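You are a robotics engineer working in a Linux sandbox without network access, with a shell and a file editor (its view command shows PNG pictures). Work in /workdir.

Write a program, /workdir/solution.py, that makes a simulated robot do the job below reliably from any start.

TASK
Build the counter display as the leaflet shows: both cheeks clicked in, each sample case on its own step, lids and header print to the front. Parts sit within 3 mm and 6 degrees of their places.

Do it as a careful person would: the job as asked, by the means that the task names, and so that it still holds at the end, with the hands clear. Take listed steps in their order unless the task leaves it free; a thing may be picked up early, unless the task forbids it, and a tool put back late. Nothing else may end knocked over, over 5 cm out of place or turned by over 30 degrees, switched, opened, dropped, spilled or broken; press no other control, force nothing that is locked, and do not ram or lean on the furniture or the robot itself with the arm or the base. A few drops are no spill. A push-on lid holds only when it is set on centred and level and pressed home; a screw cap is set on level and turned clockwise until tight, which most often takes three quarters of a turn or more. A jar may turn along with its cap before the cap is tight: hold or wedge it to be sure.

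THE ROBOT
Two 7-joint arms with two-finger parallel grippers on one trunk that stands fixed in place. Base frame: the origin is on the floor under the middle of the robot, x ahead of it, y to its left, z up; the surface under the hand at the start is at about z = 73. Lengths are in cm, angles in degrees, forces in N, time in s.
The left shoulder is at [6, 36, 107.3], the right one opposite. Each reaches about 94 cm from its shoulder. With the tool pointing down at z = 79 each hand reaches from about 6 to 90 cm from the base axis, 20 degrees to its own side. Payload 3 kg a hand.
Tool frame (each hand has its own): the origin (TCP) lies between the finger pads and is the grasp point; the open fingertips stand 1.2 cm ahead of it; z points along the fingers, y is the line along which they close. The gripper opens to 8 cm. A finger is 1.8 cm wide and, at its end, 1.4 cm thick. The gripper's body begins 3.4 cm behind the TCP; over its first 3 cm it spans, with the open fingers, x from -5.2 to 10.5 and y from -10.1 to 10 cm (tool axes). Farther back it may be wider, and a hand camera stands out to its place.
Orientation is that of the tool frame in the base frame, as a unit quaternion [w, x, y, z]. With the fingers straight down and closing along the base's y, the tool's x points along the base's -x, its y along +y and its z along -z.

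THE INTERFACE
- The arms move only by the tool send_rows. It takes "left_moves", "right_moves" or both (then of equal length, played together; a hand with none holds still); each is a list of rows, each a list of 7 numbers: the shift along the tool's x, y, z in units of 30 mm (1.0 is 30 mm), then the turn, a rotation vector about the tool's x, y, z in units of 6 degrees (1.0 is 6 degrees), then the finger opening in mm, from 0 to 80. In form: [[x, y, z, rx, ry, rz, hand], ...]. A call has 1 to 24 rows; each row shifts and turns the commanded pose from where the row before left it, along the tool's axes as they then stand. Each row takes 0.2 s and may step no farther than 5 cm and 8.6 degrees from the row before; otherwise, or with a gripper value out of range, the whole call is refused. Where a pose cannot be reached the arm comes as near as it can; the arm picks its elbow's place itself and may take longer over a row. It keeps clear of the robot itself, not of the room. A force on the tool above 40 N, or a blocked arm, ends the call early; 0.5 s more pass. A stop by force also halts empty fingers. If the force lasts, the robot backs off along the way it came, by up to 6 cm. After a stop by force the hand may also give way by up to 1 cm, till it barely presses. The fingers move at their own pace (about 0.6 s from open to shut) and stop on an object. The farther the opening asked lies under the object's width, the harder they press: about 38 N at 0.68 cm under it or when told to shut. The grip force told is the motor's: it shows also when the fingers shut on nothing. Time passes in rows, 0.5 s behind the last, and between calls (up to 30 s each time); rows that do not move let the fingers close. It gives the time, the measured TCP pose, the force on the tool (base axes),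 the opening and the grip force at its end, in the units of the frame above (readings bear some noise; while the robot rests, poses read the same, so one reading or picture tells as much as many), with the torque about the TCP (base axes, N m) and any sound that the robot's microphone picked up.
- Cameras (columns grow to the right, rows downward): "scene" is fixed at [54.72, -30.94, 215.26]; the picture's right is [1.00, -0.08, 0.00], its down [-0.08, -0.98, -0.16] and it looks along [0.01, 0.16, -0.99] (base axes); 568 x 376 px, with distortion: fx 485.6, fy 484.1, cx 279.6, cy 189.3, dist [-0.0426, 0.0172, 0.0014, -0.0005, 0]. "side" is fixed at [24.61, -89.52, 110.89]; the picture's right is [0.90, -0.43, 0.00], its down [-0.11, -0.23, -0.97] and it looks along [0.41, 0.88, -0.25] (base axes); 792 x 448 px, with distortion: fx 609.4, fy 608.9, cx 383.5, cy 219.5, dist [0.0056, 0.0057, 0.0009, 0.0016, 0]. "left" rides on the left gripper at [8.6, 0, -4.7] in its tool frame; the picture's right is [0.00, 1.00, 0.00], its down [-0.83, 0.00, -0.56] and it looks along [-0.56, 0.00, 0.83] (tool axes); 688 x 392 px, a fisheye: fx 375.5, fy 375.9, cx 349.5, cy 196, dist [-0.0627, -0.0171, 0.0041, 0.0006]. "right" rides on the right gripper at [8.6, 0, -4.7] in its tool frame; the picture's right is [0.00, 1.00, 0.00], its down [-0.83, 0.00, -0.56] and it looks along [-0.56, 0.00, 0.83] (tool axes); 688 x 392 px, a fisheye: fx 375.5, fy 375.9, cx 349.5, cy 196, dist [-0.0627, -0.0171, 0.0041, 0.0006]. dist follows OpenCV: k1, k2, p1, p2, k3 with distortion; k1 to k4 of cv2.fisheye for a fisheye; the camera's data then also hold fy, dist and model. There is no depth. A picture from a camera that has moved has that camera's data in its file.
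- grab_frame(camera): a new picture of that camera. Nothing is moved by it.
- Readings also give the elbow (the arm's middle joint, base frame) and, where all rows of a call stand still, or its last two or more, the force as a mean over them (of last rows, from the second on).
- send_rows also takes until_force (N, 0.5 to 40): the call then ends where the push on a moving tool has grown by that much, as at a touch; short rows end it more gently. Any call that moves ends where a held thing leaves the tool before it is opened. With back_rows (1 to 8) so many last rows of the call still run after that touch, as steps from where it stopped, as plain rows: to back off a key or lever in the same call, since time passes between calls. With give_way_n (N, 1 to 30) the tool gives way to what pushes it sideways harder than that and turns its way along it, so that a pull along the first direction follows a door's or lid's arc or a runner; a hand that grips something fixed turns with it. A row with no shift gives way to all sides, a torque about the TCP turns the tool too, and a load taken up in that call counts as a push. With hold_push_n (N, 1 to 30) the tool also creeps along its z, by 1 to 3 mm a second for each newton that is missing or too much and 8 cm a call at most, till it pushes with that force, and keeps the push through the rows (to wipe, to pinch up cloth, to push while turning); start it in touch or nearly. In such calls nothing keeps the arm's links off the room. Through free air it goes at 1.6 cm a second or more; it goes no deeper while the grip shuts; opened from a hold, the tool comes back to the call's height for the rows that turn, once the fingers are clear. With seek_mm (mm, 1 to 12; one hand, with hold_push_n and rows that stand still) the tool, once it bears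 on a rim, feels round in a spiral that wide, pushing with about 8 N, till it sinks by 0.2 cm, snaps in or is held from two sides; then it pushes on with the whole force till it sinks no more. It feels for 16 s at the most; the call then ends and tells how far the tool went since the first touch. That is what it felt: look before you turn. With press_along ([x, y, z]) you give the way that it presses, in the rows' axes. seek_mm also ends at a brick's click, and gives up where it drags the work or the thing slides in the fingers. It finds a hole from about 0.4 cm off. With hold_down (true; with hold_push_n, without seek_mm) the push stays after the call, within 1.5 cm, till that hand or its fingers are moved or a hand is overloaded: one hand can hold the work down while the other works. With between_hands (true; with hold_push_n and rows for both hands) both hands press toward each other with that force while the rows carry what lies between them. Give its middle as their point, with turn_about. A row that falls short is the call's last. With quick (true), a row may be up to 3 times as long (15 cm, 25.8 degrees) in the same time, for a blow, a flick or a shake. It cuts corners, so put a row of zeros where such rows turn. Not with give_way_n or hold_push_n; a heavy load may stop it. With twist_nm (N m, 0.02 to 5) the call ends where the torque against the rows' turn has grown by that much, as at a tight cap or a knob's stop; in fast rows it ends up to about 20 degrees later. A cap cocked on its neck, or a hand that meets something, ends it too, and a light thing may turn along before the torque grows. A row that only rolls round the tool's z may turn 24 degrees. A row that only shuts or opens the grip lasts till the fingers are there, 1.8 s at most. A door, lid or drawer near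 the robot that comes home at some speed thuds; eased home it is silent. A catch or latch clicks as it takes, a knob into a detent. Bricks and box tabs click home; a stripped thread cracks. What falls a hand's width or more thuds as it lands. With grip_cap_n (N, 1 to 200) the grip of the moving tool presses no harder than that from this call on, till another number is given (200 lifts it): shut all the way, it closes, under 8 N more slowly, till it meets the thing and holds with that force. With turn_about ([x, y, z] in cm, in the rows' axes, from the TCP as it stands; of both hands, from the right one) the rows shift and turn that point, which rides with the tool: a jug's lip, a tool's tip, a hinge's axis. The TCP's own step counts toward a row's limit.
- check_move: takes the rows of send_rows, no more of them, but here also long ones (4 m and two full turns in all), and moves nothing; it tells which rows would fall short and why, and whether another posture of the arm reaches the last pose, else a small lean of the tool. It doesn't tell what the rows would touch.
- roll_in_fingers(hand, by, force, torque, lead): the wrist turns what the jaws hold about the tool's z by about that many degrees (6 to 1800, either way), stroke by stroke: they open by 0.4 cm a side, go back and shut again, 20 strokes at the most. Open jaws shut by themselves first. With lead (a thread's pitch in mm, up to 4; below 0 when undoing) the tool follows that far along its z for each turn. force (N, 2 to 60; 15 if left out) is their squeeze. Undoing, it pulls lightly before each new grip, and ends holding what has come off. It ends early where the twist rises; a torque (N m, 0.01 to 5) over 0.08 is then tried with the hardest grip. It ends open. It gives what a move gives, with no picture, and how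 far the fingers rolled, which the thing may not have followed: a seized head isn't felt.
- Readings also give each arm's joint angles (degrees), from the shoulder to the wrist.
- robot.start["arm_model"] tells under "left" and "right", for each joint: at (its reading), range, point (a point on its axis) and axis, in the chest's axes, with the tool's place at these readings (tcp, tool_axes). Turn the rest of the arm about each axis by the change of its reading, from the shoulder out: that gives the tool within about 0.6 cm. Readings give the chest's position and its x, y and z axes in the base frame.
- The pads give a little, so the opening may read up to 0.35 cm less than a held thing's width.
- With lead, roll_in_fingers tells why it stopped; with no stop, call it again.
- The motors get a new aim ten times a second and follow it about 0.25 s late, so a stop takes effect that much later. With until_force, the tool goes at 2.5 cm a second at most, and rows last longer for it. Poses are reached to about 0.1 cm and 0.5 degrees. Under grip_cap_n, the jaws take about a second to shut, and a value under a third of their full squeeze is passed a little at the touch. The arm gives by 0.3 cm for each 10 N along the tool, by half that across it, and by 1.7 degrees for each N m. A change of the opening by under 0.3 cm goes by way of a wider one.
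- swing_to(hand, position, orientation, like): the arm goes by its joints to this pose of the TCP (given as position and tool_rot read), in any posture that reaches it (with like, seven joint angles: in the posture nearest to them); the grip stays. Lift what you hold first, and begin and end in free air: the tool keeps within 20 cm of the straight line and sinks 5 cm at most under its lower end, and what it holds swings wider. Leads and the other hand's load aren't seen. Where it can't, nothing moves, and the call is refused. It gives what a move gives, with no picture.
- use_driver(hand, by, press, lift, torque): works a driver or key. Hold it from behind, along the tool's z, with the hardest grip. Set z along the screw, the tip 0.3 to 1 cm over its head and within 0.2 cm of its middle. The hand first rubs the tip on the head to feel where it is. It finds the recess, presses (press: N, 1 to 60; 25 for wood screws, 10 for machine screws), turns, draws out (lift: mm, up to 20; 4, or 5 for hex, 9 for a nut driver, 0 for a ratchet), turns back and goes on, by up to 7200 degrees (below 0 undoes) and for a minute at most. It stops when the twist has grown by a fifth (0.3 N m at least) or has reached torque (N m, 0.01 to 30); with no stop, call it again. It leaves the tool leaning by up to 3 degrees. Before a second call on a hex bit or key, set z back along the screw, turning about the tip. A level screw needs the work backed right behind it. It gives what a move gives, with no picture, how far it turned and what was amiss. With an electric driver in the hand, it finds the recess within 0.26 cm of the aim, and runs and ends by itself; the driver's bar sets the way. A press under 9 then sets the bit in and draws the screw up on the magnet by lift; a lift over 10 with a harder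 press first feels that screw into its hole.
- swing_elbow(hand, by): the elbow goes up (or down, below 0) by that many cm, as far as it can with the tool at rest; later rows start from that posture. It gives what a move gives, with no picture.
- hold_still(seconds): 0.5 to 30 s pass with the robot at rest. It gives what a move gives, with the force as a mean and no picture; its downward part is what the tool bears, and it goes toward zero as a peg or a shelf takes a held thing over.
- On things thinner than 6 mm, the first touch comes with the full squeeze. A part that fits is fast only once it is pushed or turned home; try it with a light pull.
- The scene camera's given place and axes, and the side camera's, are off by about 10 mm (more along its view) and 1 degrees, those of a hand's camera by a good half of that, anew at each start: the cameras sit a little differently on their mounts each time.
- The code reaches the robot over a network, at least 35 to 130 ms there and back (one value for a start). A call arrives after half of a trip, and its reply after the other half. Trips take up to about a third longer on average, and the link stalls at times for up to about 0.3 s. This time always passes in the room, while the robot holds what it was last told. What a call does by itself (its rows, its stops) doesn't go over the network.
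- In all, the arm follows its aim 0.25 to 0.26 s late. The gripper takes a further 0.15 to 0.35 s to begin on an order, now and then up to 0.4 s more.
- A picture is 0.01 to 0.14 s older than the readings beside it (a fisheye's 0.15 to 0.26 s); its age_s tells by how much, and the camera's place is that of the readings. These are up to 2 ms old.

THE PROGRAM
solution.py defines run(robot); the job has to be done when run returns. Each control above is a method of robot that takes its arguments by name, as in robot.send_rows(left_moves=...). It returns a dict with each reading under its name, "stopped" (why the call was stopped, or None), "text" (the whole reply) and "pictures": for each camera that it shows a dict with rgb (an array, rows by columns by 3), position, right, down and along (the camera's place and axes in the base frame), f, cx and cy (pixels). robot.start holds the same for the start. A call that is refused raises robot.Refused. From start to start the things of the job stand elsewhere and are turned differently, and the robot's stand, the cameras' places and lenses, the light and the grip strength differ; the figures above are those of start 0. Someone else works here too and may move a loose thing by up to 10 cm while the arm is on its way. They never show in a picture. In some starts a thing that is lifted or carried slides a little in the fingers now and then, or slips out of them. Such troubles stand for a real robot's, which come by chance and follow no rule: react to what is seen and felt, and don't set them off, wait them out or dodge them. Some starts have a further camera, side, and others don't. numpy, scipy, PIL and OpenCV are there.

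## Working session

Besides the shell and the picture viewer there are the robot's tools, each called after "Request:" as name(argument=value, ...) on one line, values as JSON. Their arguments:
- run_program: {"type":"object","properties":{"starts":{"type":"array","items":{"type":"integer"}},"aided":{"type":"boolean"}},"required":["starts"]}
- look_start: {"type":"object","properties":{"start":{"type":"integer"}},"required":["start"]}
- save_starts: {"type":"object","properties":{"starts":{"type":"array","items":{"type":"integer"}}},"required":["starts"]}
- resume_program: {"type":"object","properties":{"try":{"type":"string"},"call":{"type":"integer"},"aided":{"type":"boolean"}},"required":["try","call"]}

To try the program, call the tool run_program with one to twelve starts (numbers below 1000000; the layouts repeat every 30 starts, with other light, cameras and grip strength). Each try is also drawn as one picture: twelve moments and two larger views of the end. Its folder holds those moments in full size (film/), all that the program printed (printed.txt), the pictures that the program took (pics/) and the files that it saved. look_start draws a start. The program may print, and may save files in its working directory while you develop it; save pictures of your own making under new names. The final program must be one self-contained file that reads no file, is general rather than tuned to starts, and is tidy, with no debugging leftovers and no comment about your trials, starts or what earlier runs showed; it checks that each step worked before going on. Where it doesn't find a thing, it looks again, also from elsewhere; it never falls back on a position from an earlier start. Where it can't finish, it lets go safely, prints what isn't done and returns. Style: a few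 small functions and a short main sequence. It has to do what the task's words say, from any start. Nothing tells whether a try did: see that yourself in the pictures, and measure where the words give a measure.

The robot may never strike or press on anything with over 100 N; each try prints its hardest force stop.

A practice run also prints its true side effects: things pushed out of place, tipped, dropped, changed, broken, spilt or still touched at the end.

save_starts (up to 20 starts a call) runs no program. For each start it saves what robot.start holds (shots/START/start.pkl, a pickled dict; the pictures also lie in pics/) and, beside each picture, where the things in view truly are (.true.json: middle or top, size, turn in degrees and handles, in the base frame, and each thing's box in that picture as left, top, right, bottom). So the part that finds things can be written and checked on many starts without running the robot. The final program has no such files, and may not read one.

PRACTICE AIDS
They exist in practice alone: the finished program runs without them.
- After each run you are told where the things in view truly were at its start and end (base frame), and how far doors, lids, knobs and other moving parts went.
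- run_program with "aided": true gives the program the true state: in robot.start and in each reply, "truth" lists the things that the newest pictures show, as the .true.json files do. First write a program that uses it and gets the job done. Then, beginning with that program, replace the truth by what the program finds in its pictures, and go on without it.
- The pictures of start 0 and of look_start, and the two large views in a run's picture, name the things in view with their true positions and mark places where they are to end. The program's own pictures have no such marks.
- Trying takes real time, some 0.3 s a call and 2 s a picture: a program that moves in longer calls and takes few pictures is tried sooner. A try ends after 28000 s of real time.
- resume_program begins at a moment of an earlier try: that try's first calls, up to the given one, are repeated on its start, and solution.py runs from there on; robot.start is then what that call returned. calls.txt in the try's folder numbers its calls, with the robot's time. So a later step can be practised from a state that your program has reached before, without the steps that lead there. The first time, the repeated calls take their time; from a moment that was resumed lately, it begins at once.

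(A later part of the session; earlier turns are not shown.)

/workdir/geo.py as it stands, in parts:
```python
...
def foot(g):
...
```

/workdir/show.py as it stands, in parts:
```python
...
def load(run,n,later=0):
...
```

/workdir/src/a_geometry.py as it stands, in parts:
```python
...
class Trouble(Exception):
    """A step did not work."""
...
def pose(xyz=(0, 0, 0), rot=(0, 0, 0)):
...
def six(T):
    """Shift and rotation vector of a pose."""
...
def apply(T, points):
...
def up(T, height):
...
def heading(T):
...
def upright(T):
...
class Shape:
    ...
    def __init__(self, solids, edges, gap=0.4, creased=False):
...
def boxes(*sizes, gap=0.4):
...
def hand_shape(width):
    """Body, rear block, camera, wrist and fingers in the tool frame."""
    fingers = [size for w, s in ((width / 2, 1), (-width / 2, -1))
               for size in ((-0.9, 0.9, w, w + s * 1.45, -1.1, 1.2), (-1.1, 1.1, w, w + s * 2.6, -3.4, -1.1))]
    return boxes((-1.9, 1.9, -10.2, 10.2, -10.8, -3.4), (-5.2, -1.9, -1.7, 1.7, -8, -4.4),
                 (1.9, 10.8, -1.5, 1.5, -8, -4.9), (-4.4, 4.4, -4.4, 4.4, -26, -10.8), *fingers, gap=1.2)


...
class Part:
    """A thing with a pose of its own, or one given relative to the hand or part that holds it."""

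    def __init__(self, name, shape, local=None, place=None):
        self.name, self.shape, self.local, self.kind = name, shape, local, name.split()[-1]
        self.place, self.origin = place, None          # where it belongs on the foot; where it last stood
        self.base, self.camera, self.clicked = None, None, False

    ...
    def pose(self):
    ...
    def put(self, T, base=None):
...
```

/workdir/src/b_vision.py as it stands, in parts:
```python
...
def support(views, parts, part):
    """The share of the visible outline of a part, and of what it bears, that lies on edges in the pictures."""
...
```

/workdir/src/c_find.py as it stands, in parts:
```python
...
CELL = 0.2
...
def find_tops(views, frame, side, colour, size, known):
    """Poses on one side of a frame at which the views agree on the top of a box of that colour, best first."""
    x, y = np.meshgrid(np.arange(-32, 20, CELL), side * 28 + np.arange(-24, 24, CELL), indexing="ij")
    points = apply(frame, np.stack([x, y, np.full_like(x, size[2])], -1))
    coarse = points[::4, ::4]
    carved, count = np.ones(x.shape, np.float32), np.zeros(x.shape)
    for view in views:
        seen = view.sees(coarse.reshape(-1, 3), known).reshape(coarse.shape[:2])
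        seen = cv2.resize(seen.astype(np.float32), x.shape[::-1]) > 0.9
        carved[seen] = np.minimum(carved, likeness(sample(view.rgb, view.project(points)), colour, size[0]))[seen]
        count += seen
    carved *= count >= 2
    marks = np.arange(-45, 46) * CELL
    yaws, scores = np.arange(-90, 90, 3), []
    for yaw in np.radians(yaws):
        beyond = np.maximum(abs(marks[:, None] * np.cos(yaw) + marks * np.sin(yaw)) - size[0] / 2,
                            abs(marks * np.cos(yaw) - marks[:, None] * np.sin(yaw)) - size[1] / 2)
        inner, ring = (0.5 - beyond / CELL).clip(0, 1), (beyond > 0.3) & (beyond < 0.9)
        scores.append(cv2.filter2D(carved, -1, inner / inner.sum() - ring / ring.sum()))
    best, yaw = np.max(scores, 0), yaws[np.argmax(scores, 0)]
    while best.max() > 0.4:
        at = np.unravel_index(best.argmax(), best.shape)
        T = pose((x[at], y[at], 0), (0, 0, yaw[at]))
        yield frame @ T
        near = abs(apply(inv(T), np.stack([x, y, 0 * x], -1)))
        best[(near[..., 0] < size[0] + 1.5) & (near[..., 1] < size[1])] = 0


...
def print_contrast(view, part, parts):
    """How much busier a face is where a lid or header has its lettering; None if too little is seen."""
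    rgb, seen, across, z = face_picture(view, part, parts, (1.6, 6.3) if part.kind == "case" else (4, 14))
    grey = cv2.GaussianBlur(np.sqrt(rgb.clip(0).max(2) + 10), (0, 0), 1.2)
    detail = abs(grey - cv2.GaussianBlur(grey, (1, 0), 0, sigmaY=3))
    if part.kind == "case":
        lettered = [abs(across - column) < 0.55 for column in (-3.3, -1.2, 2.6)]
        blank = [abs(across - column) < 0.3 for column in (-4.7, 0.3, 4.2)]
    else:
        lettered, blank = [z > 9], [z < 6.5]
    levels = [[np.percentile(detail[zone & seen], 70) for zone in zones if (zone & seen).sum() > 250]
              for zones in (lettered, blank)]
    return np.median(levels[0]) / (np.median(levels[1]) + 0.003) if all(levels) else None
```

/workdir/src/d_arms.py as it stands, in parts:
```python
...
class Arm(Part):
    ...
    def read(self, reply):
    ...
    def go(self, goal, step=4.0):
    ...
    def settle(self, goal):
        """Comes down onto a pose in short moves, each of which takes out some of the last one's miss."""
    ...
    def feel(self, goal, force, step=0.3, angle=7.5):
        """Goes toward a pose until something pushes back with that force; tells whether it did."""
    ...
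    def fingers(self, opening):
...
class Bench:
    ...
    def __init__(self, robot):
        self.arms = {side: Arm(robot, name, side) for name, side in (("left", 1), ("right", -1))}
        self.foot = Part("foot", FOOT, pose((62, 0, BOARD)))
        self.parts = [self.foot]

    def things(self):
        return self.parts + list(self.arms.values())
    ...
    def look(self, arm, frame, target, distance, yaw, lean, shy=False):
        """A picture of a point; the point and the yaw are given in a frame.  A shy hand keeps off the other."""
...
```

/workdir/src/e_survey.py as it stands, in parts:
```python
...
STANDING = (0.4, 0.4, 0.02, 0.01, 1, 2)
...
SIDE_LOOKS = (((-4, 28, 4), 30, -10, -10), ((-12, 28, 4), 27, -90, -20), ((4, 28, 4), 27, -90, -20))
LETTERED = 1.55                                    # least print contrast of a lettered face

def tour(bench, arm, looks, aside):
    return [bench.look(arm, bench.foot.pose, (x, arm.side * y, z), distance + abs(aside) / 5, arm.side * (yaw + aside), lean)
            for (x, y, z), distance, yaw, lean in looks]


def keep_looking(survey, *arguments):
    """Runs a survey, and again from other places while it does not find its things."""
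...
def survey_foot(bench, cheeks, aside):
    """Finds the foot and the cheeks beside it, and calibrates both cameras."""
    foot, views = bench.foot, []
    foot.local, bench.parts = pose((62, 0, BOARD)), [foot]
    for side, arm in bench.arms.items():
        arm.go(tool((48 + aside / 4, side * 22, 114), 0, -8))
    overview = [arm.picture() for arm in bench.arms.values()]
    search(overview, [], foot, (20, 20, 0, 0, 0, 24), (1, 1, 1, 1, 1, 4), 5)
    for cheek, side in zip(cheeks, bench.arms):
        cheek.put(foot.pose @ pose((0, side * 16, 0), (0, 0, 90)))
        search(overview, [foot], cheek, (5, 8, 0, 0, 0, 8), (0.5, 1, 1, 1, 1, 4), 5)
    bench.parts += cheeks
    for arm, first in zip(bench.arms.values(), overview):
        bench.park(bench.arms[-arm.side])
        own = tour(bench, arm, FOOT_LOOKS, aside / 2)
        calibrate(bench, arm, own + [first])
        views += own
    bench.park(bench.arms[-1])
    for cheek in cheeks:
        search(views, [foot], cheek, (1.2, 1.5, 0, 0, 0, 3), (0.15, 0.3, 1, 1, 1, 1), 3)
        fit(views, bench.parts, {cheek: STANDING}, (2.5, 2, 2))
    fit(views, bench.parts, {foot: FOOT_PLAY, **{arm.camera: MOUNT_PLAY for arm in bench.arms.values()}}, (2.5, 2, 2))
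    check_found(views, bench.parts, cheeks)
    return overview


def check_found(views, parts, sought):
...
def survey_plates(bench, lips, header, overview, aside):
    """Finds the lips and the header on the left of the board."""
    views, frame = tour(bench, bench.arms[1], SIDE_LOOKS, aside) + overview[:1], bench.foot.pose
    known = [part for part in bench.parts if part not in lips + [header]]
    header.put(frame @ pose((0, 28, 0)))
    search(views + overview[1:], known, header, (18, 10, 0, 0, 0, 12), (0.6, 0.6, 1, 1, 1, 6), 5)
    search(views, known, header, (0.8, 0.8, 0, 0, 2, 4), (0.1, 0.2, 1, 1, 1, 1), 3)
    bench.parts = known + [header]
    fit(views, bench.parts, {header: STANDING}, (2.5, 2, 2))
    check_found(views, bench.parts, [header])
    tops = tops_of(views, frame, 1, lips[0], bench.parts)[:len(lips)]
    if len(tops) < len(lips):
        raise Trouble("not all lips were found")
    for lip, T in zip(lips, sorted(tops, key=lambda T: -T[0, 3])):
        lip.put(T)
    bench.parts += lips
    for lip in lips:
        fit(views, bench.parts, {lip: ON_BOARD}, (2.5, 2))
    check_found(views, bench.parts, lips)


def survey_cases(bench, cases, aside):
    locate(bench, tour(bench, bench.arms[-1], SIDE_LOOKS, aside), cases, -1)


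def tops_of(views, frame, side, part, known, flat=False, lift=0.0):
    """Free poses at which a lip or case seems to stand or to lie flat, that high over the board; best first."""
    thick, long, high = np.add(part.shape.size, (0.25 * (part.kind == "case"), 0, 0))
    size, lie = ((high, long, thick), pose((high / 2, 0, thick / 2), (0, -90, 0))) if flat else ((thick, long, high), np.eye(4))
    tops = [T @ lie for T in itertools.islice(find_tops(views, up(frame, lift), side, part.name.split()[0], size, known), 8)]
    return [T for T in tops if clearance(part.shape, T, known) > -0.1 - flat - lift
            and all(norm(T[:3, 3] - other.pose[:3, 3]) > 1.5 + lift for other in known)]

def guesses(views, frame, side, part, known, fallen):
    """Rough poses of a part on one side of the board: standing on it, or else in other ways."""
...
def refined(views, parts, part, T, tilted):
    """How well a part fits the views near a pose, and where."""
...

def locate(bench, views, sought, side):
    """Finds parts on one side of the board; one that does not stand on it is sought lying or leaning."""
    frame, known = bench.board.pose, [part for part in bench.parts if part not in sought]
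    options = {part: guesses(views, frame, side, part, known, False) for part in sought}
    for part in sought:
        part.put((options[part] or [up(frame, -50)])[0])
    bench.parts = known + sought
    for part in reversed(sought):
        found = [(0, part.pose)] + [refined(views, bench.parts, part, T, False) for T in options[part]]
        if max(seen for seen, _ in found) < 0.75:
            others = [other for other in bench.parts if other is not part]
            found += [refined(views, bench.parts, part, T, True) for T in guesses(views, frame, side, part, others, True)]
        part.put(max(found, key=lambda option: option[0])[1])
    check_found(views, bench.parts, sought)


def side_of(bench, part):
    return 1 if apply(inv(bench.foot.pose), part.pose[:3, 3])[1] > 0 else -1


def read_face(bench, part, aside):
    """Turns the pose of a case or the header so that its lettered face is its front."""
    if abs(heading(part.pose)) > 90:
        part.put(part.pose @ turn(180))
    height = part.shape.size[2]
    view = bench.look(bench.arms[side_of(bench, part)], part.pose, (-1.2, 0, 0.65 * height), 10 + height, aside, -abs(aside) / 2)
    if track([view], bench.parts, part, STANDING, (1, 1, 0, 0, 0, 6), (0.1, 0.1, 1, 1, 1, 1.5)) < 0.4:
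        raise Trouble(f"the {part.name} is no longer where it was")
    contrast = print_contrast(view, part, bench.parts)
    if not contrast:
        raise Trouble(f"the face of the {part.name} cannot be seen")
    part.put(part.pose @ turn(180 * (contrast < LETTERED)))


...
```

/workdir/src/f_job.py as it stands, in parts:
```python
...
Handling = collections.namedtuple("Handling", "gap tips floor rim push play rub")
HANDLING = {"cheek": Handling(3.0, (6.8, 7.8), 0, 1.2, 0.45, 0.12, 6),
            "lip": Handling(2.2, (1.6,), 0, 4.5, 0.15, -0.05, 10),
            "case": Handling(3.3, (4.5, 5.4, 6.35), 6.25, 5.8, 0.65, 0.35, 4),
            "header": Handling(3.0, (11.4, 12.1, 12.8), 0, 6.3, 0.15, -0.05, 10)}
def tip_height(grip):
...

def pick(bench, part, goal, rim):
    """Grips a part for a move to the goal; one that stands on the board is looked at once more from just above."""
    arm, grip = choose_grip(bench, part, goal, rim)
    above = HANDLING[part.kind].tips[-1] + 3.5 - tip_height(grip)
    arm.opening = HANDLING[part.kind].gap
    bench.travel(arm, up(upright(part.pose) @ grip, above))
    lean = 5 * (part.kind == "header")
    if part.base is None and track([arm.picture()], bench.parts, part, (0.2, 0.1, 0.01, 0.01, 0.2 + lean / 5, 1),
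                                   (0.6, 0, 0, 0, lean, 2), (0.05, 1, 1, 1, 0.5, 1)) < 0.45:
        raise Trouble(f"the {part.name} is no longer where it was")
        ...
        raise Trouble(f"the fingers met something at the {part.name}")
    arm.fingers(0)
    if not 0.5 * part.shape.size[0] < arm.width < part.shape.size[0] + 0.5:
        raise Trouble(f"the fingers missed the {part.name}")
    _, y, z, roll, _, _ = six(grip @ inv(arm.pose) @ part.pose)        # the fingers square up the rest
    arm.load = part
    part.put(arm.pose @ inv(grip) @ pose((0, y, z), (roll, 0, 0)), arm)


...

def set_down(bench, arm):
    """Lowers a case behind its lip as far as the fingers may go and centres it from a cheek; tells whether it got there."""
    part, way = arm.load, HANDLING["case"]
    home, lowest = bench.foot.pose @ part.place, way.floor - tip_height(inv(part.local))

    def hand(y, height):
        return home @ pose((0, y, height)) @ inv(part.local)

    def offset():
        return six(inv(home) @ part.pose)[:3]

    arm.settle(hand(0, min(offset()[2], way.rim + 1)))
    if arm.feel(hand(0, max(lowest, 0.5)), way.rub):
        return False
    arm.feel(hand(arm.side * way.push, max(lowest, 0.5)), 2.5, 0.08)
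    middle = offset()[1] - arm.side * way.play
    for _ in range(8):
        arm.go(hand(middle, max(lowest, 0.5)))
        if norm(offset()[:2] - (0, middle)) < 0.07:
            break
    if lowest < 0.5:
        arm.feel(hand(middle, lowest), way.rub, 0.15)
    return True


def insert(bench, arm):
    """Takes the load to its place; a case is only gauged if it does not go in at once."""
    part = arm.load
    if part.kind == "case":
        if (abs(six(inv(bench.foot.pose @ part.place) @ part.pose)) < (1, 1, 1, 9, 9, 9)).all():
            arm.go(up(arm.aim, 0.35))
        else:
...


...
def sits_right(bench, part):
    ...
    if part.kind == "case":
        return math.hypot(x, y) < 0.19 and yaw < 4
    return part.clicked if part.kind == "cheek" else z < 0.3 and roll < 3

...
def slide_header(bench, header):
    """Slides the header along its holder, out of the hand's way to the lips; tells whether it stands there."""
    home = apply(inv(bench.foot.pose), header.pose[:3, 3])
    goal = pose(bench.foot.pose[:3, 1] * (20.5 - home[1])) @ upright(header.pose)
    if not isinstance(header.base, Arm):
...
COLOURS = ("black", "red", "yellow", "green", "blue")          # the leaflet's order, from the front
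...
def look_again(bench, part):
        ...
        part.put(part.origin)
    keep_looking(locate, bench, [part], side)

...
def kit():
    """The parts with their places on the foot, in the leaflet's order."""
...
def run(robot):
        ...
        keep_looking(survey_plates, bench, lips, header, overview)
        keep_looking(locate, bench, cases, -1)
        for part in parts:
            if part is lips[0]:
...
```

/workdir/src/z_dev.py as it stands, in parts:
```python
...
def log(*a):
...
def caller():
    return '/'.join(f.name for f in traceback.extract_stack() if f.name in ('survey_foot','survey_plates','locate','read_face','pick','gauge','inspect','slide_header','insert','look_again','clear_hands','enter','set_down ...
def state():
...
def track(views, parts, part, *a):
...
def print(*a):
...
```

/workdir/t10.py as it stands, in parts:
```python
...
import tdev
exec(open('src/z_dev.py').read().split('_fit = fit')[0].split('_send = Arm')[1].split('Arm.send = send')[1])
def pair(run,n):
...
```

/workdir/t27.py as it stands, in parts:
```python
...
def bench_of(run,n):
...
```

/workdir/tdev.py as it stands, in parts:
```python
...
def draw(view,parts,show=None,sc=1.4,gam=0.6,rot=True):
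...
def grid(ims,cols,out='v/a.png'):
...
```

View /workdir/v/a.png

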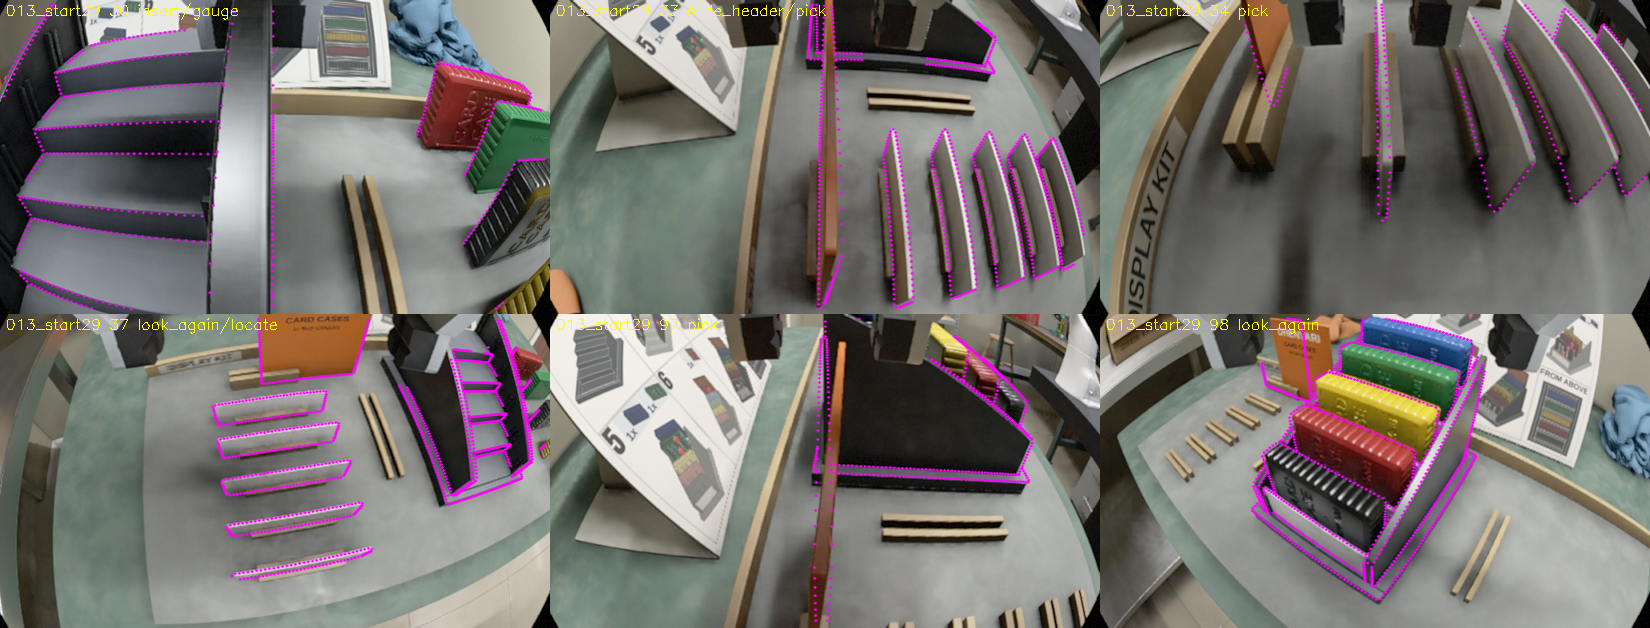

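```bash
cd /workdir && cp -r src old/src020 && python - <<'EOF'
import re
def sub(f, a, b, n=1):
    s=open(f).read(); assert s.count(a)>=1, (f,a); assert n==0 or s.count(a)==n, (f,a,s.count(a)); open(f,'w').write(s.replace(a,b))
A,C,D,E,F='src/a_geometry.py','src/c_find.py','src/d_arms.py','src/e_survey.py','src/f_job.py'
sub(A,"boxes((-1.9, 1.9, -10.2, 10.2, -10.8, -3.4), (-5.2, -1.9, -1.7, 1.7, -8, -4.4),\n                 (1.9, 10.8,","boxes((-2.1, 2.1, -10.2, 10.2, -10.8, -3.4), (-5.2, -2.1, -1.7, 1.7, -8, -4.4),\n                 (2.1, 10.8,")
sub(C,"np.arange(-32, 20, CELL)","np.arange(-32, 14, CELL)")
sub(C,"""        lettered = [abs(across - column) < 0.55 for column in (-3.3, -1.2, 2.6)]
        blank = [abs(across - column) < 0.3 for column in (-4.7, 0.3, 4.2)]""",
"""        lettered = [abs(across - column) < 0.45 for column in (-2.75, -0.6, 2.9)]
        blank = [abs(across - column) < 0.25 for column in (-4.2, 0.65, 4.2)]""")
sub(D,"""        self.parts = [self.foot]

""","""        self.parts, self.board, self.rails = [self.foot], self.foot.pose, []

""")
sub(E,"bench.look(arm, bench.foot.pose, (x, arm.side * y, z)","bench.look(arm, bench.board, (x, arm.side * y, z)")
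sub(E,"""    bench.parts += cheeks
    for arm, first""","""    bench.parts, bench.board = [foot] + cheeks, foot.pose
    for arm, first""")
sub(E,"""    check_found(views, bench.parts, cheeks)
    return overview""","""    check_found(views, bench.parts, cheeks)
    bench.board = foot.pose
    return overview""")
sub(E,"overview[:1], bench.foot.pose","overview[:1], bench.board")
sub(E,"""    check_found(views, bench.parts, lips)

""","""    check_found(views, bench.parts, lips)


def rails(board, plates):
    \"\"\"The board's back rim, and the pairs of rails between which the plates stand on it.\"\"\"
    found = [Part("rim", boxes((14.2, 15, -44, 44, 0, 2.4)), board)]
    for plate in plates:
        half, height = {"cheek": (6, 1.2), "lip": (4.25, 1.2), "header": (4.25, 2.2)}[plate.kind]
        slot = plate.shape.size[0] / 2 + 0.1
        pair = [(s * slot, s * (slot + 0.65), -half, half, 0, height) for s in (1, -1)]
        found.append(Part("holder", boxes(*pair), upright(plate.pose)))
    return found

""")
s=open(E).read()
a=s.index('def locate('); b=s.index('def read_face')
s=s[:a]+'''def locate(bench, views, sought, side):
    """Finds parts on one side of the board; one that does not stand on it is sought lying or leaning."""
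    bench.parts = [part for part in bench.parts if part not in sought]
    for fallen, part in itertools.product((False, True), reversed(sought)):
        others = [other for other in bench.parts if other is not part]
        bench.parts = others + [part]
        found = [refined(views, bench.parts, part, upright(part.pose), False)]
        if not fallen or found[0][0] < 0.75:
            found += [refined(views, bench.parts, part, T, fallen) for T in guesses(views, bench.board, side, part, others, fallen)]
        part.put(max(found, key=lambda option: option[0])[1])
    check_found(views, bench.parts, sought)


def side_of(bench, part):
    return 1 if apply(inv(bench.board), part.pose[:3, 3])[1] > 0 else -1


def relocate(bench, part, aside):
    """Seeks a part on its side of the board, and with it the neighbours that are no longer where they were."""
    side = side_of(bench, part)
    views = tour(bench, bench.arms[side], SIDE_LOOKS + INNER_LOOKS, aside)
    loose = [other for other in bench.parts if other.place is not None and other.base is None and side_of(bench, other) == side]
    locate(bench, views, [other for other in loose if other is part or support(views, bench.parts, other) < 0.5], side)


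'''+s[b:]
open(E,'w').write(s)
sub(E,"LETTERED = 1.55","INNER_LOOKS = (((-4, 16, 4), 30, 0, -10), ((-2, 14, 4), 30, -90, 10))\nLETTERED = 1.55")
sub(A,"""    def __init__(self, name, shape, local=None, place=None):""","""    def __init__(self, name, shape, local=np.eye(4), place=None):""")
sub(F,"keep_looking(locate, bench, [part], side)","keep_looking(relocate, bench, part)")
sub(F,"        keep_looking(locate, bench, cases, -1)\n","        keep_looking(survey_cases, bench, cases)\n        bench.rails = rails(bench.board, cheeks + lips + [header])\n")
sub(F,"""    home = apply(inv(bench.foot.pose), header.pose[:3, 3])
    goal = pose(bench.foot.pose[:3, 1] * (20.5 - home[1])) @ upright(header.pose)""","""    home = apply(inv(bench.board), header.pose[:3, 3])
    goal = pose(bench.board[:3, 1] * (20.5 - home[1])) @ upright(header.pose)""")
s=open(F).read()
a=s.index('def set_down('); b=s.index('def insert')
s=s[:a]+'''def set_down(bench, arm):
    """Lowers a case behind its lip and centres it from a cheek; tells whether it got there."""
    part, way = arm.load, HANDLING["case"]
    home, lowest = bench.foot.pose @ part.place, way.floor - tip_height(inv(part.local))

    def hand(y, height):
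        return home @ pose((0, y, height)) @ inv(part.local)

    def offset():
        return six(inv(home) @ part.pose)[:3]

    arm.settle(hand(0, min(offset()[2], way.rim + 1)))
    if arm.feel(hand(0, max(lowest, 0.4)), way.rub):
        return False
    if lowest > 0.4:            # the fingers may go no deeper: the case slides down, and they take it by its top
        arm.load = None
        part.put(home, bench.foot)
        arm.fingers(way.gap)
        take_hold(arm, part, home @ pose((six(inv(home) @ arm.pose)[0], 0, 0)))
        arm.go(hand(0, 0.4))
    arm.feel(hand(arm.side * way.push, 0.4), 2.5, 0.08)
    middle = offset()[1] - arm.side * way.play
    for _ in range(8):
        arm.go(hand(middle, 0.3))
        if norm(offset()[:2] - (0, middle)) < 0.07:
            break
    arm.feel(hand(middle, 0), way.rub, 0.15)
    return True


'''+s[b:]
open(F,'w').write(s)
sub(F,"""    arm.fingers(0)
    if not 0.5 * part.shape.size[0] < arm.width < part.shape.size[0] + 0.5:
        raise Trouble(f"the fingers missed the {part.name}")
    _, y, z, roll, _, _ = six(grip @ inv(arm.pose) @ part.pose)        # the fingers square up the rest
    arm.load = part
    part.put(arm.pose @ inv(grip) @ pose((0, y, z), (roll, 0, 0)), arm)
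""","""    take_hold(arm, part, grip)
""")
sub(F,"""def pick(bench""",'''def take_hold(arm, part, grip):
    """Shuts the fingers on a part, which they square up with the hand."""
    arm.fingers(0)
    if not 0.5 * part.shape.size[0] < arm.width < part.shape.size[0] + 0.5:
        raise Trouble(f"the fingers missed the {part.name}")
    _, y, z, roll, _, _ = six(grip @ inv(arm.pose) @ part.pose)
    arm.load = part
    part.put(arm.pose @ inv(grip) @ pose((0, y, z), (roll, 0, 0)), arm)


def pick(bench''')
sub(F,"""        arm.load = None
        part.put(home, bench.foot)
        arm.fingers(way.gap)
        take_hold(arm, part, home @ pose((six(inv(home) @ arm.pose)[0], 0, 0)))""","""        arm.load, grip = None, up(inv(part.local), lowest)
        part.put(home)
        arm.fingers(way.gap)
        take_hold(arm, part, grip)""")
sub(F,'"case": Handling(3.3, (4.5, 5.4, 6.35), 6.25, 5.8, 0.65, 0.35, 4)','"case": Handling(3.3, (4.5, 5.4, 6.35), 6.25, 5.8, 0.85, 0.35, 4)')
sub(F,"math.hypot(x, y) < 0.19","math.hypot(x, y) < 0.3")
sub('src/z_dev.py',"'locate',","'locate','relocate','survey_cases','hand_over','fetch','drag',")
EOF
cat > t33.py <<'EOF'
# lid contrast with the present zones on the recorded faces
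from tdev import *
import types
out=pickle.load(open('faces2.pkl','rb'))
class P: kind='case'
def c(f):
    globals()['face_picture']=lambda *a: f
    return print_contrast(None,P,None) or 0
for tag in ('read_face','inspect'):
  for col in COLOURS: print(tag,col,' '.join('%.1f'%c(o[5]) for o in out if tag in o[1] and col in o[2]))
EOF
python t33.py; sh build.sh
```

```text
1301 solution.pyTraceback (most recent call last):
  File "/workdir/t33.py", line 10, in <module>
    for col in COLOURS: print(tag,col,' '.join('%.1f'%c(o[5]) for o in out if tag in o[1] and col in o[2]))
                                      ~~~~~~~~^^^^^^^^^^^^^^^^^^^^^^^^^^^^^^^^^^^^^^^^^^^^^^^^^^^^^^^^^^^^
  File "/workdir/t33.py", line 10, in <genexpr>
    for col in COLOURS: print(tag,col,' '.join('%.1f'%c(o[5]) for o in out if tag in o[1] and col in o[2]))
                                                      ~^^^^^^
  File "/workdir/t33.py", line 8, in c
    return print_contrast(None,P,None) or 0
           ~~~~~~~~~~~~~~^^^^^^^^^^^^^
  File "<string>", line 63, in print_contrast
  File "<string>", line 54, in face_picture
AttributeError: type object 'P' has no attribute 'pose'
```

```bash
cd /workdir && sed -i "s/globals()\['face_picture'\]=/import tdev; tdev.face_picture=/" t33.py && python t33.py
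cat > t34.py <<'EOF'
# offline: survey of the cases with the present locate
from t27 import *
for run in sorted(sum((glob.glob('runs/'+g) for g in sys.argv[1:]),[])):
    run=run[5:]; ns=[n for n in range(14,22) if load(run,n)[0].tag=='locate'][:3]
    b=bench_of(run,ns[0]); b.board=b.foot.pose; views=[load(run,n)[0] for n in ns]
    cases=kit()[2]; t0=time.time()
    try: locate(b,views,cases,-1)
    except Trouble as e: print(e)
    out=[]
    for p in cases:
        c=apply(p.pose,(0,0,4)); t=[t for v in views for t in v.truth if p.name.split()[0]+' sample' in t['name']][0]
        out.append('%.2f %.1f %.0f'%(support(views,b.parts,p),norm(c-t['centre']),(heading(p.pose)-t['yaw']+45)%90-45))
    print(run,' | '.join(out),'%.0fs'%(time.time()-t0),flush=True)
EOF
(python t34.py '013_start1*' '013_start6' '010_start7' '010_start2' '010_start13' > /tmp/a1 2>&1 &) ; python t34.py '013_start2*' '009_start0' '009_start23'; sleep 20; cat /tmp/a1
```

```text
read_face black 4.4 6.0 6.0 3.9 6.1 4.6 4.0 9.1 8.1 4.3 3.2
read_face red 5.9 8.0 7.7 5.1 6.9 4.6 5.7 5.3 6.4 4.6 4.5
read_face yellow 8.1 9.1 6.9 7.2 6.3 9.5 9.1 7.4 12.0 6.2
read_face green 9.2 8.6 5.7 7.1 7.5 6.4 10.4 6.8 7.7 0.9 6.2
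read_face blue 12.0 9.7 5.6 7.7 8.5 7.1 10.5 10.5 9.0 6.1
inspect black 2.6 3.4 2.4 4.5 2.4 3.0 2.9 2.5 3.9 2.6 2.1 2.7 3.3
inspect red 5.8 5.8 5.5 5.7 6.3 7.4 5.4 8.3 9.6 10.5 7.5 3.6
inspect yellow 6.9 6.7 4.2 7.1 4.9 6.7 6.4 5.0 8.3 8.3 12.9 6.8 3.6 4.0
inspect green 6.3 2.9 4.8 3.0 3.7 3.7 5.2 4.5 5.2 6.0 3.9 4.3 6.2 4.0 3.5 4.7
inspect blue 5.3 3.0 5.9 2.7 5.2 4.5 2.9 5.1 3.4 3.2 1.8 2.1 4.8 2.4
Traceback (most recent call last):
  File "/workdir/t34.py", line 5, in <module>
    b=bench_of(run,ns[0]); b.board=b.foot.pose; views=[load(run,n)[0] for n in ns]
                   ~~^^^
IndexError: list index out of rangeTraceback (most recent call last):
  File "/workdir/t34.py", line 5, in <module>
    b=bench_of(run,ns[0]); b.board=b.foot.pose; views=[load(run,n)[0] for n in ns]
                   ~~^^^
IndexError: list index out of range
```

```bash
cd /workdir && grep -h '^pic' runs/013_start20/log.txt | sed -n 12,22p; grep -h '^pic' runs/010_start7/log.txt | sed -n 14,20p;  grep -h '^pic' runs/009_start0/log.txt | sed -n 14,20p; grep -H contrast runs/0{09,10,11,13}*/log.txt | awk '$NF<1.5 && $NF!="None"' | cut -c6-80
```

```text
pic 12 right survey_foot t 53.1
pic 13 left survey_plates t 68.6
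pic 14 left survey_plates t 73.2
pic 15 left survey_plates t 76.0
pic 16 right locate t 82.9
pic 17 right locate t 87.2
pic 18 right locate t 90.2
pic 19 left pick t 103.8
pic 20 right insert/gauge t 116.4
pic 21 left insert/gauge t 117.7
pic 22 right inspect t 139.7
pic 14 left survey_plates t 77.5
pic 15 left survey_plates t 80.1
pic 16 left read_face t 88.9
pic 17 right survey_cases t 92.5
pic 18 right survey_cases t 96.8
pic 19 right survey_cases t 100.1
pic 20 left pick t 112.0
pic 14 left survey_plates t 74.3
pic 15 left survey_plates t 76.9
pic 16 left read_face t 86.3
pic 17 right survey_cases t 89.9
pic 18 right survey_cases t 94.0
pic 19 right survey_cases t 96.9
pic 20 left pick t 109.3
009_start17/log.txt:  contrast yellow case 0.9409906
009_start23/log.txt:  contrast black case 1.2396353
009_start9/log.txt:  contrast green case 0.8855499
010_start3/log.txt:  contrast red case 1.1267996
010_start7/log.txt:  contrast yellow case 0.91692466
011_start7/log.txt:  contrast yellow case 0.8392629
013_start27/log.txt:  contrast blue case 1.4685435
013_start29/log.txt:  contrast green case 0.81622463
013_start6/log.txt:  contrast blue case 1.311011
```

```bash
cd /workdir && sed -i "s/load(run,n)\[0\].tag=='locate'/load(run,n)[0].tag in ('locate','survey_cases')/" t34.py && sed -i "s/ns=\[n for n in range(14,22) if/ns=[n for n in range(14,22) if os.path.exists(f'runs\/{run}\/p{n:03d}.pkl') and/" t34.py && ls runs/013_start11 | head -8; ls runs/013_start20 | head -8; python -c "
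from show import *
print([load('013_start20',n)[0].tag for n in range(14,20)])"
```

```text
calls.txt
end.pkl
film
film.png
log.txt
p001.pkl
p002.pkl
p003.pkl
calls.txt
end.pkl
film
film.png
log.txt
p001.pkl
p002.pkl
p003.pkl
['survey_plates', 'survey_plates', 'locate', 'locate', 'locate', 'pick']
```

```bash
cd /workdir && (python t34.py '013_start1*' '013_start6' '010_start7' '010_start2' '010_start13' > /tmp/a1 2>&1 &) ; python t34.py '013_start2*' '009_start0' '009_start23'; sleep 20; cat /tmp/a1
cat > t35.py <<'EOF'
from t27 import *
for run,name in (('009_start17','yellow'),('009_start23','black'),('009_start9','green'),('010_start7','yellow'),('011_start7','yellow'),('013_start29','green'),('010_start3','red')):
    n=0
    for l in open(f'runs/{run}/log.txt'):
        if l.startswith('pic '): n=int(l.split()[1]); tag=l.split()[3]
        if l.startswith('  contrast '+name):
            v,P,A=load(run,n); p=[q for q in P if q.name==name+' case'][0]
            track([v],P,p,STANDING,(1,1,0,0,0,6),(.1,.1,1,1,1,1.5)); print(run,name,tag,l.split()[-1],print_contrast(v,p,P))
EOF
python t35.py
```

```text
009_start0 0.87 0.1 -0 | 0.92 0.1 1 | 0.90 0.1 -0 | 0.88 0.1 1 | 0.90 0.2 0 19s
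009_start23 0.86 0.2 -0 | 0.94 0.1 0 | 0.86 0.2 -0 | 0.77 0.1 -0 | 0.81 0.2 0 16s
013_start20 0.79 0.1 -0 | 0.91 0.1 0 | 0.82 0.1 -0 | 0.84 0.3 1 | 0.88 0.1 -1 31s
013_start21 0.87 0.1 0 | 0.87 0.0 1 | 0.82 0.2 -0 | 0.88 0.1 1 | 0.86 0.2 0 40s
013_start24 0.87 0.1 -0 | 0.90 0.1 -0 | 0.78 0.1 -0 | 0.81 0.2 0 | 0.80 0.1 -1 19s
013_start25 0.83 0.1 -0 | 0.91 0.1 0 | 0.86 0.1 -0 | 0.92 0.1 0 | 0.86 0.0 -1 21s
013_start26 0.79 0.1 0 | 0.93 0.1 0 | 0.76 0.1 -0 | 0.83 0.1 -0 | 0.88 0.1 -0 20s
013_start27 0.81 0.1 0 | 0.93 0.1 0 | 0.86 0.0 -0 | 0.79 0.1 1 | 0.85 0.1 -0 20s
013_start29 0.86 0.2 -1 | 0.92 0.1 1 | 0.79 0.1 0 | 0.93 0.3 -0 | 0.83 0.3 -0 16s
010_start13 0.88 0.0 -0 | 0.91 0.1 1 | 0.89 0.0 0 | 0.87 0.0 0 | 0.88 0.0 -0 17s
010_start2 0.89 0.1 -0 | 0.90 0.1 1 | 0.91 0.1 -0 | 0.78 0.0 0 | 0.78 0.0 0 17s
010_start7 0.87 0.1 0 | 0.90 0.1 1 | 0.89 0.3 1 | 0.90 0.1 0 | 0.82 0.2 0 47s
013_start11 0.89 0.1 0 | 0.92 0.1 1 | 0.86 0.1 -0 | 0.91 0.1 0 | 0.88 0.1 -0 20s
013_start12 0.88 0.1 -0 | 0.93 0.1 1 | 0.89 0.1 -0 | 0.92 0.1 0 | 0.86 0.1 -1 20s
013_start18 0.53 9.5 -2 | 0.93 0.1 1 | 0.78 0.1 -0 | 0.86 0.3 1 | 0.85 0.1 -1 37s
013_start19 0.84 0.1 -0 | 0.91 0.2 0 | 0.76 0.2 -0 | 0.77 0.1 -0 | 0.83 0.1 -1 21s
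013_start6 0.85 0.1 0 | 0.89 0.1 1 | 0.78 0.1 0 | 0.81 0.1 0 | 0.91 0.2 -0 19s
009_start17 yellow read_face 0.9409906 0.82289886
009_start23 black read_face 1.2396353 1.0561874
009_start9 green read_face 0.8855499 0.91572446
010_start7 yellow read_face 0.91692466 0.9236916
011_start7 yellow read_face 0.8392629 0.81621194
011_start7 yellow read_face 7.437952 9.23074
011_start7 yellow read_face 7.2238646 1.5446504
011_start7 yellow read_face 10.657764 9.504244
011_start7 yellow read_face 9.234131 8.960219
011_start7 yellow read_face 9.91168 11.186013
011_start7 yellow read_face 10.936523 17.7938
013_start29 green read_face 0.81622463 0.8942437
013_start29 green inspect 4.3521953 5.9287267
010_start3 red read_face 8.093767 7.7667847
010_start3 red read_face 1.1267996 5.829696
```

```bash
cd /workdir && cat > t36.py <<'EOF'
from t27 import *
import tdev
run='013_start18'; ns=[16,17,18]
b=bench_of(run,ns[0]); b.board=b.foot.pose; views=[load(run,n)[0] for n in ns]
cases=kit()[2]
_r=tdev.refined
def r(views,parts,part,T,tilted):
    s,U=_r(views,parts,part,T,tilted); print(part.name,tilted,six(inv(b.board)@T),'->',six(inv(b.board)@U),'%.2f'%s); return s,U
tdev.refined=r
locate(b,views,cases,-1)
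print([(t['name'][:6],np.array(t['centre'])-b.board[:3,3],t['yaw']) for t in views[0].truth if 'sample' in t['name']])
grid([draw(v,b.parts,cases,sc=.8) for v in views],3)
EOF
python t36.py
```

```text
blue case False [-57.74  -0.46 -74.2   -0.     0.    -0.03] -> [-56.84   0.54 -74.2   -0.     0.    -4.52] 0.01
blue case False [-14.4 -28.4   0.   -0.   -0.    3. ] -> [-14.55 -28.41   0.     0.    -0.     1.16] 0.85
green case False [-57.74  -0.46 -74.2   -0.     0.    -0.03] -> [-56.84  -1.48 -74.2   -0.     0.     8.97] 0.00
green case False [  2.2 -30.    0.   -0.   -0.   -6. ] -> [  2.05 -30.02   0.    -0.     0.    -4.44] 0.86
yellow case False [-57.74  -0.46 -74.2   -0.     0.    -0.03] -> [-56.84  -1.48 -74.2   -0.     0.     8.97] 0.00
yellow case False [ -8.4 -27.8   0.   -0.   -0.    3. ] -> [ -8.41 -27.74   0.    -0.    -0.     1.71] 0.77
red case False [-57.74  -0.46 -74.2   -0.     0.    -0.03] -> [-56.84  -1.48 -74.2   -0.     0.     8.97] 0.00
red case False [ 10.8 -31.2  -0.   -0.   -0.    9. ] -> [ 10.98 -31.2   -0.    -0.     0.     9.63] 0.94
black case False [-57.74  -0.46 -74.2   -0.     0.    -0.03] -> [-56.84  -1.48 -74.2   -0.     0.     8.97] 0.00
black case False [-27.8 -24.   -0.   -0.   -0.   30. ] -> [-27.85 -23.1    0.    -0.    -0.    27.08] 0.21
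blue case False [-14.55 -28.41   0.    -0.     0.     1.16] -> [-14.55 -28.41   0.01   0.    -0.     1.15] 0.85
green case False [  2.05 -30.02   0.    -0.     0.    -4.44] -> [  2.05 -30.02   0.01  -0.     0.    -4.42] 0.86
yellow case False [ -8.41 -27.74   0.    -0.     0.     1.71] -> [ -8.41 -27.74   0.01  -0.    -0.     1.77] 0.78
red case False [ 10.98 -31.2   -0.    -0.     0.     9.63] -> [ 10.98 -31.2   -0.    -0.     0.     9.7 ] 0.93
black case False [-27.85 -23.1    0.    -0.     0.    27.08] -> [-28.24 -22.32  -0.    -0.     0.    17.85] 0.19
black case True [-28.   -25.16   2.4  -69.28 -69.28 -69.28] -> [-28.2  -23.34   2.7  -76.82 -62.01 -54.74] 0.50
black case True [-26.  -25.6   1.2  -0.   -0.   30. ] -> [-26.65 -25.87  -0.8    1.01 -13.92  41.81] 0.28
black case True [ -0.6 -17.8   1.2   0.    0.  -84. ] -> [ -1.38 -17.34  -0.51  13.84  14.94 -89.58] 0.53
black case True [-29.  -22.6  -1.2  -0.   -0.   30. ] -> [-27.68 -23.38  -1.59   2.27 -11.74  40.98] 0.24
[('black ', array([ -2.24, -27.99,   4.  ]), -88.0), ('red sa', array([ 11.06, -31.19,   4.  ]), -81.0), ('yellow', array([ -8.34, -27.69,   4.  ]), -88.0), ('green ', array([  2.36, -29.99,   4.  ]), 85.0), ('blue s', array([-14.44, -28.39,   4.  ]), -88.0)]
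```

View /workdir/v/a.png

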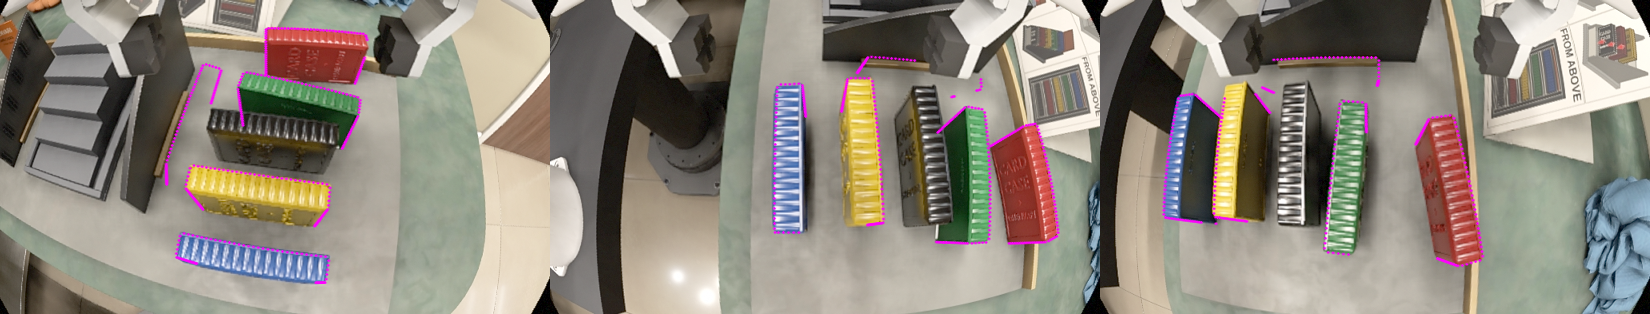

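```bash
cd /workdir && diff <(sed -n '/^def likeness/,/^def face_picture/p' old/src011/c_find.py) <(sed -n '/^def likeness/,/^def face_picture/p' src/c_find.py); grep -n -A25 '^def locate' old/src011/e_survey.py | head -50; grep -m3 -n 'black' runs/013_start18/log.txt | cut -c1-200
```

```text
1,3c1,3
< def likeness(rgb, colour):
<     """How much each pixel of a plan view looks like a part of that colour."""
<     if colour == "clear":                                      # the cut edge of a clear lip shines
---
> def likeness(rgb, colour, width):
>     """How much each pixel of a plan view looks like a face of that colour and width."""
>     if colour == "white":
5c5
<         ridge = grey / cv2.morphologyEx(grey, cv2.MORPH_OPEN, np.ones((5, 5))) - 1
---
>         ridge = grey / cv2.morphologyEx(grey, cv2.MORPH_OPEN, np.ones((int(width / CELL) + 4,) * 2)) - 1
11,12c11,12
<     middle, width = HUES[colour]
<     return ((2 - abs((hue - middle + 180) % 360 - 180) / width / 0.75).clip(0, 1)
---
>     middle, spread = HUES[colour]
>     return ((2 - abs((hue - middle + 180) % 360 - 180) / spread / 0.75).clip(0, 1)
18c18
<     x, y = np.meshgrid(np.arange(-32, 20, CELL), side * 28 + np.arange(-24, 24, CELL), indexing="ij")
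---
>     x, y = np.meshgrid(np.arange(-32, 14, CELL), side * 28 + np.arange(-24, 24, CELL), indexing="ij")
25c25
<         carved[seen] = np.minimum(carved, likeness(sample(view.rgb, view.project(points)), colour))[seen]
---
>         carved[seen] = np.minimum(carved, likeness(sample(view.rgb, view.project(points)), colour, size[0]))[seen]
113:def locate(bench, sought, side, aside):
114-    """Finds parts that stand on one side of the board."""
115-    views = tour(bench, bench.arms[side], SIDE_LOOKS, aside)
116-    known = [part for part in bench.parts if part not in sought]
117-    options = {part: candidates(views, bench.foot.pose, side, part, known) for part in sought}
118-    for part in sought:
119-        if not options[part]:
120-            raise Trouble(f"the {part.name} was not found")
121-        part.put(options[part][0])
122-    bench.parts = known + sought
123-    for part in reversed(sought):
124-        part.put(max((refined(views, bench.parts, part, T) for T in options[part]), key=lambda found: found[0])[1])
125-    check_found(views, bench.parts, sought)
126-
127-
128-def refined(views, parts, part, T):
129-    """The pose near T at which an upright part best fits the views, and how well."""
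130-    part.put(T)
131-    search(views, parts, part, (1, 1, 0, 0, 0, 9), (0.15, 0.25, 1, 1, 1, 1.5), 3)
132-    fit(views, parts, {part: (0.4, 0.4, 0.02, 0.01, 0.01, 2)}, (3, 2, 2))
133-    return support(views, parts, part), part.pose
134-
135-
136-def side_of(bench, part):
137-    return 1 if apply(inv(bench.foot.pose), part.pose[:3, 3])[1] > 0 else -1
138-
87:  search black case moved [ 0.45  0.76  0.   -0.    0.   -3.  ]
88:  fit locate black case [16, 17, 18] moved [-0.04  0.05  0.   -0.   -0.    0.08] err [-25.59   4.87  -0.    25.11   0.  ] sup [0.   0.31 0.11]
89:  search black case moved [-0.75  0.27  0.   -0.   -0.   -9.  ]
```

```bash
cd /workdir && grep -n 'black' runs/013_start18/log.txt | head -8 | cut -c1-160; cat > t37.py <<'EOF'
from t27 import *
import tdev
src=open('src/c_find.py').read().replace("    while best.max() > 0.4:","    DBG.append((carved,best.copy()))\n    while best.max() > 0.4:")
tdev.DBG=[]; exec(src,tdev.__dict__)
ims=[]
for run in sys.argv[1:]:
    ns=[n for n in range(14,22) if load(run,n)[0].tag in ('locate','survey_cases')][:3]
    b=bench_of(run,ns[0]); b.board=b.foot.pose; views=[load(run,n)[0] for n in ns]
    t=[t for v in views for t in v.truth if 'black' in t['name']][0]; c=apply(inv(b.board),t['centre'])
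    g=[six(inv(b.board)@T)[[0,1,5]] for T in tdev.find_tops(views,b.board,-1,'black',(2.4,12.34,7.93),b.parts)]
    carved,best=tdev.DBG[-1]; i,j=int((c[0]+32)/.2),int((c[1]+52)/.2)
    print(run,'true %.2f'%best[i-3:i+4,j-3:j+4].max(),'max %.2f'%best.max(),len(g))
    ims.append((carved*255).astype(np.uint8))
grid(ims,6)
EOF
python t37.py 013_start18 013_start19 013_start20 013_start21 013_start24 013_start25 013_start26 013_start27 013_start29 013_start6 013_start11 013_start12
```

```text
87:  search black case moved [ 0.45  0.76  0.   -0.    0.   -3.  ]
88:  fit locate black case [16, 17, 18] moved [-0.04  0.05  0.   -0.   -0.    0.08] err [-25.59   4.87  -0.    25.11   0.  ] sup [0.   0.31 0.11]
89:  search black case moved [-0.75  0.27  0.   -0.   -0.   -9.  ]
90:  fit locate black case [16, 17, 18] moved [-0.   -0.13 -0.    0.    0.   -1.04] err [ 0.07 -0.08 -0.    2.99  0.  ] sup [0.63 0.46 0.71]
91:FOUND [('black case', 0.65), ('red case', 0.94), ('yellow case', 0.77), ('green case', 0.87), ('blue case', 0.85)]
629:  fit read_face black case [87] moved [-0.15 -0.06 -0.    0.    0.06 -1.01] err [-0.07 -0.15 -0.    1.98  0.  ] sup [0.71]
630:  search black case moved [-0.1   0.01  0.   -0.   -0.   -3.  ]
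631:  fit read_face black case [87] moved [-0.07  0.07  0.   -0.    0.47 -0.58] err [-0.06 -0.01 -0.   -0.6   0.  ] sup [0.82]
013_start18 true 0.58 max 0.62 3
013_start19 true 0.52 max 0.68 4
013_start20 true 0.46 max 0.56 2
013_start21 true 0.60 max 0.60 2
013_start24 true 0.60 max 0.60 3
013_start25 true 0.48 max 0.62 4
013_start26 true 0.59 max 0.62 2
013_start27 true 0.58 max 0.58 2
013_start29 true 0.68 max 0.68 3
013_start6 true 0.43 max 0.57 4
013_start11 true 0.55 max 0.55 4
013_start12 true 0.67 max 0.67 3
```

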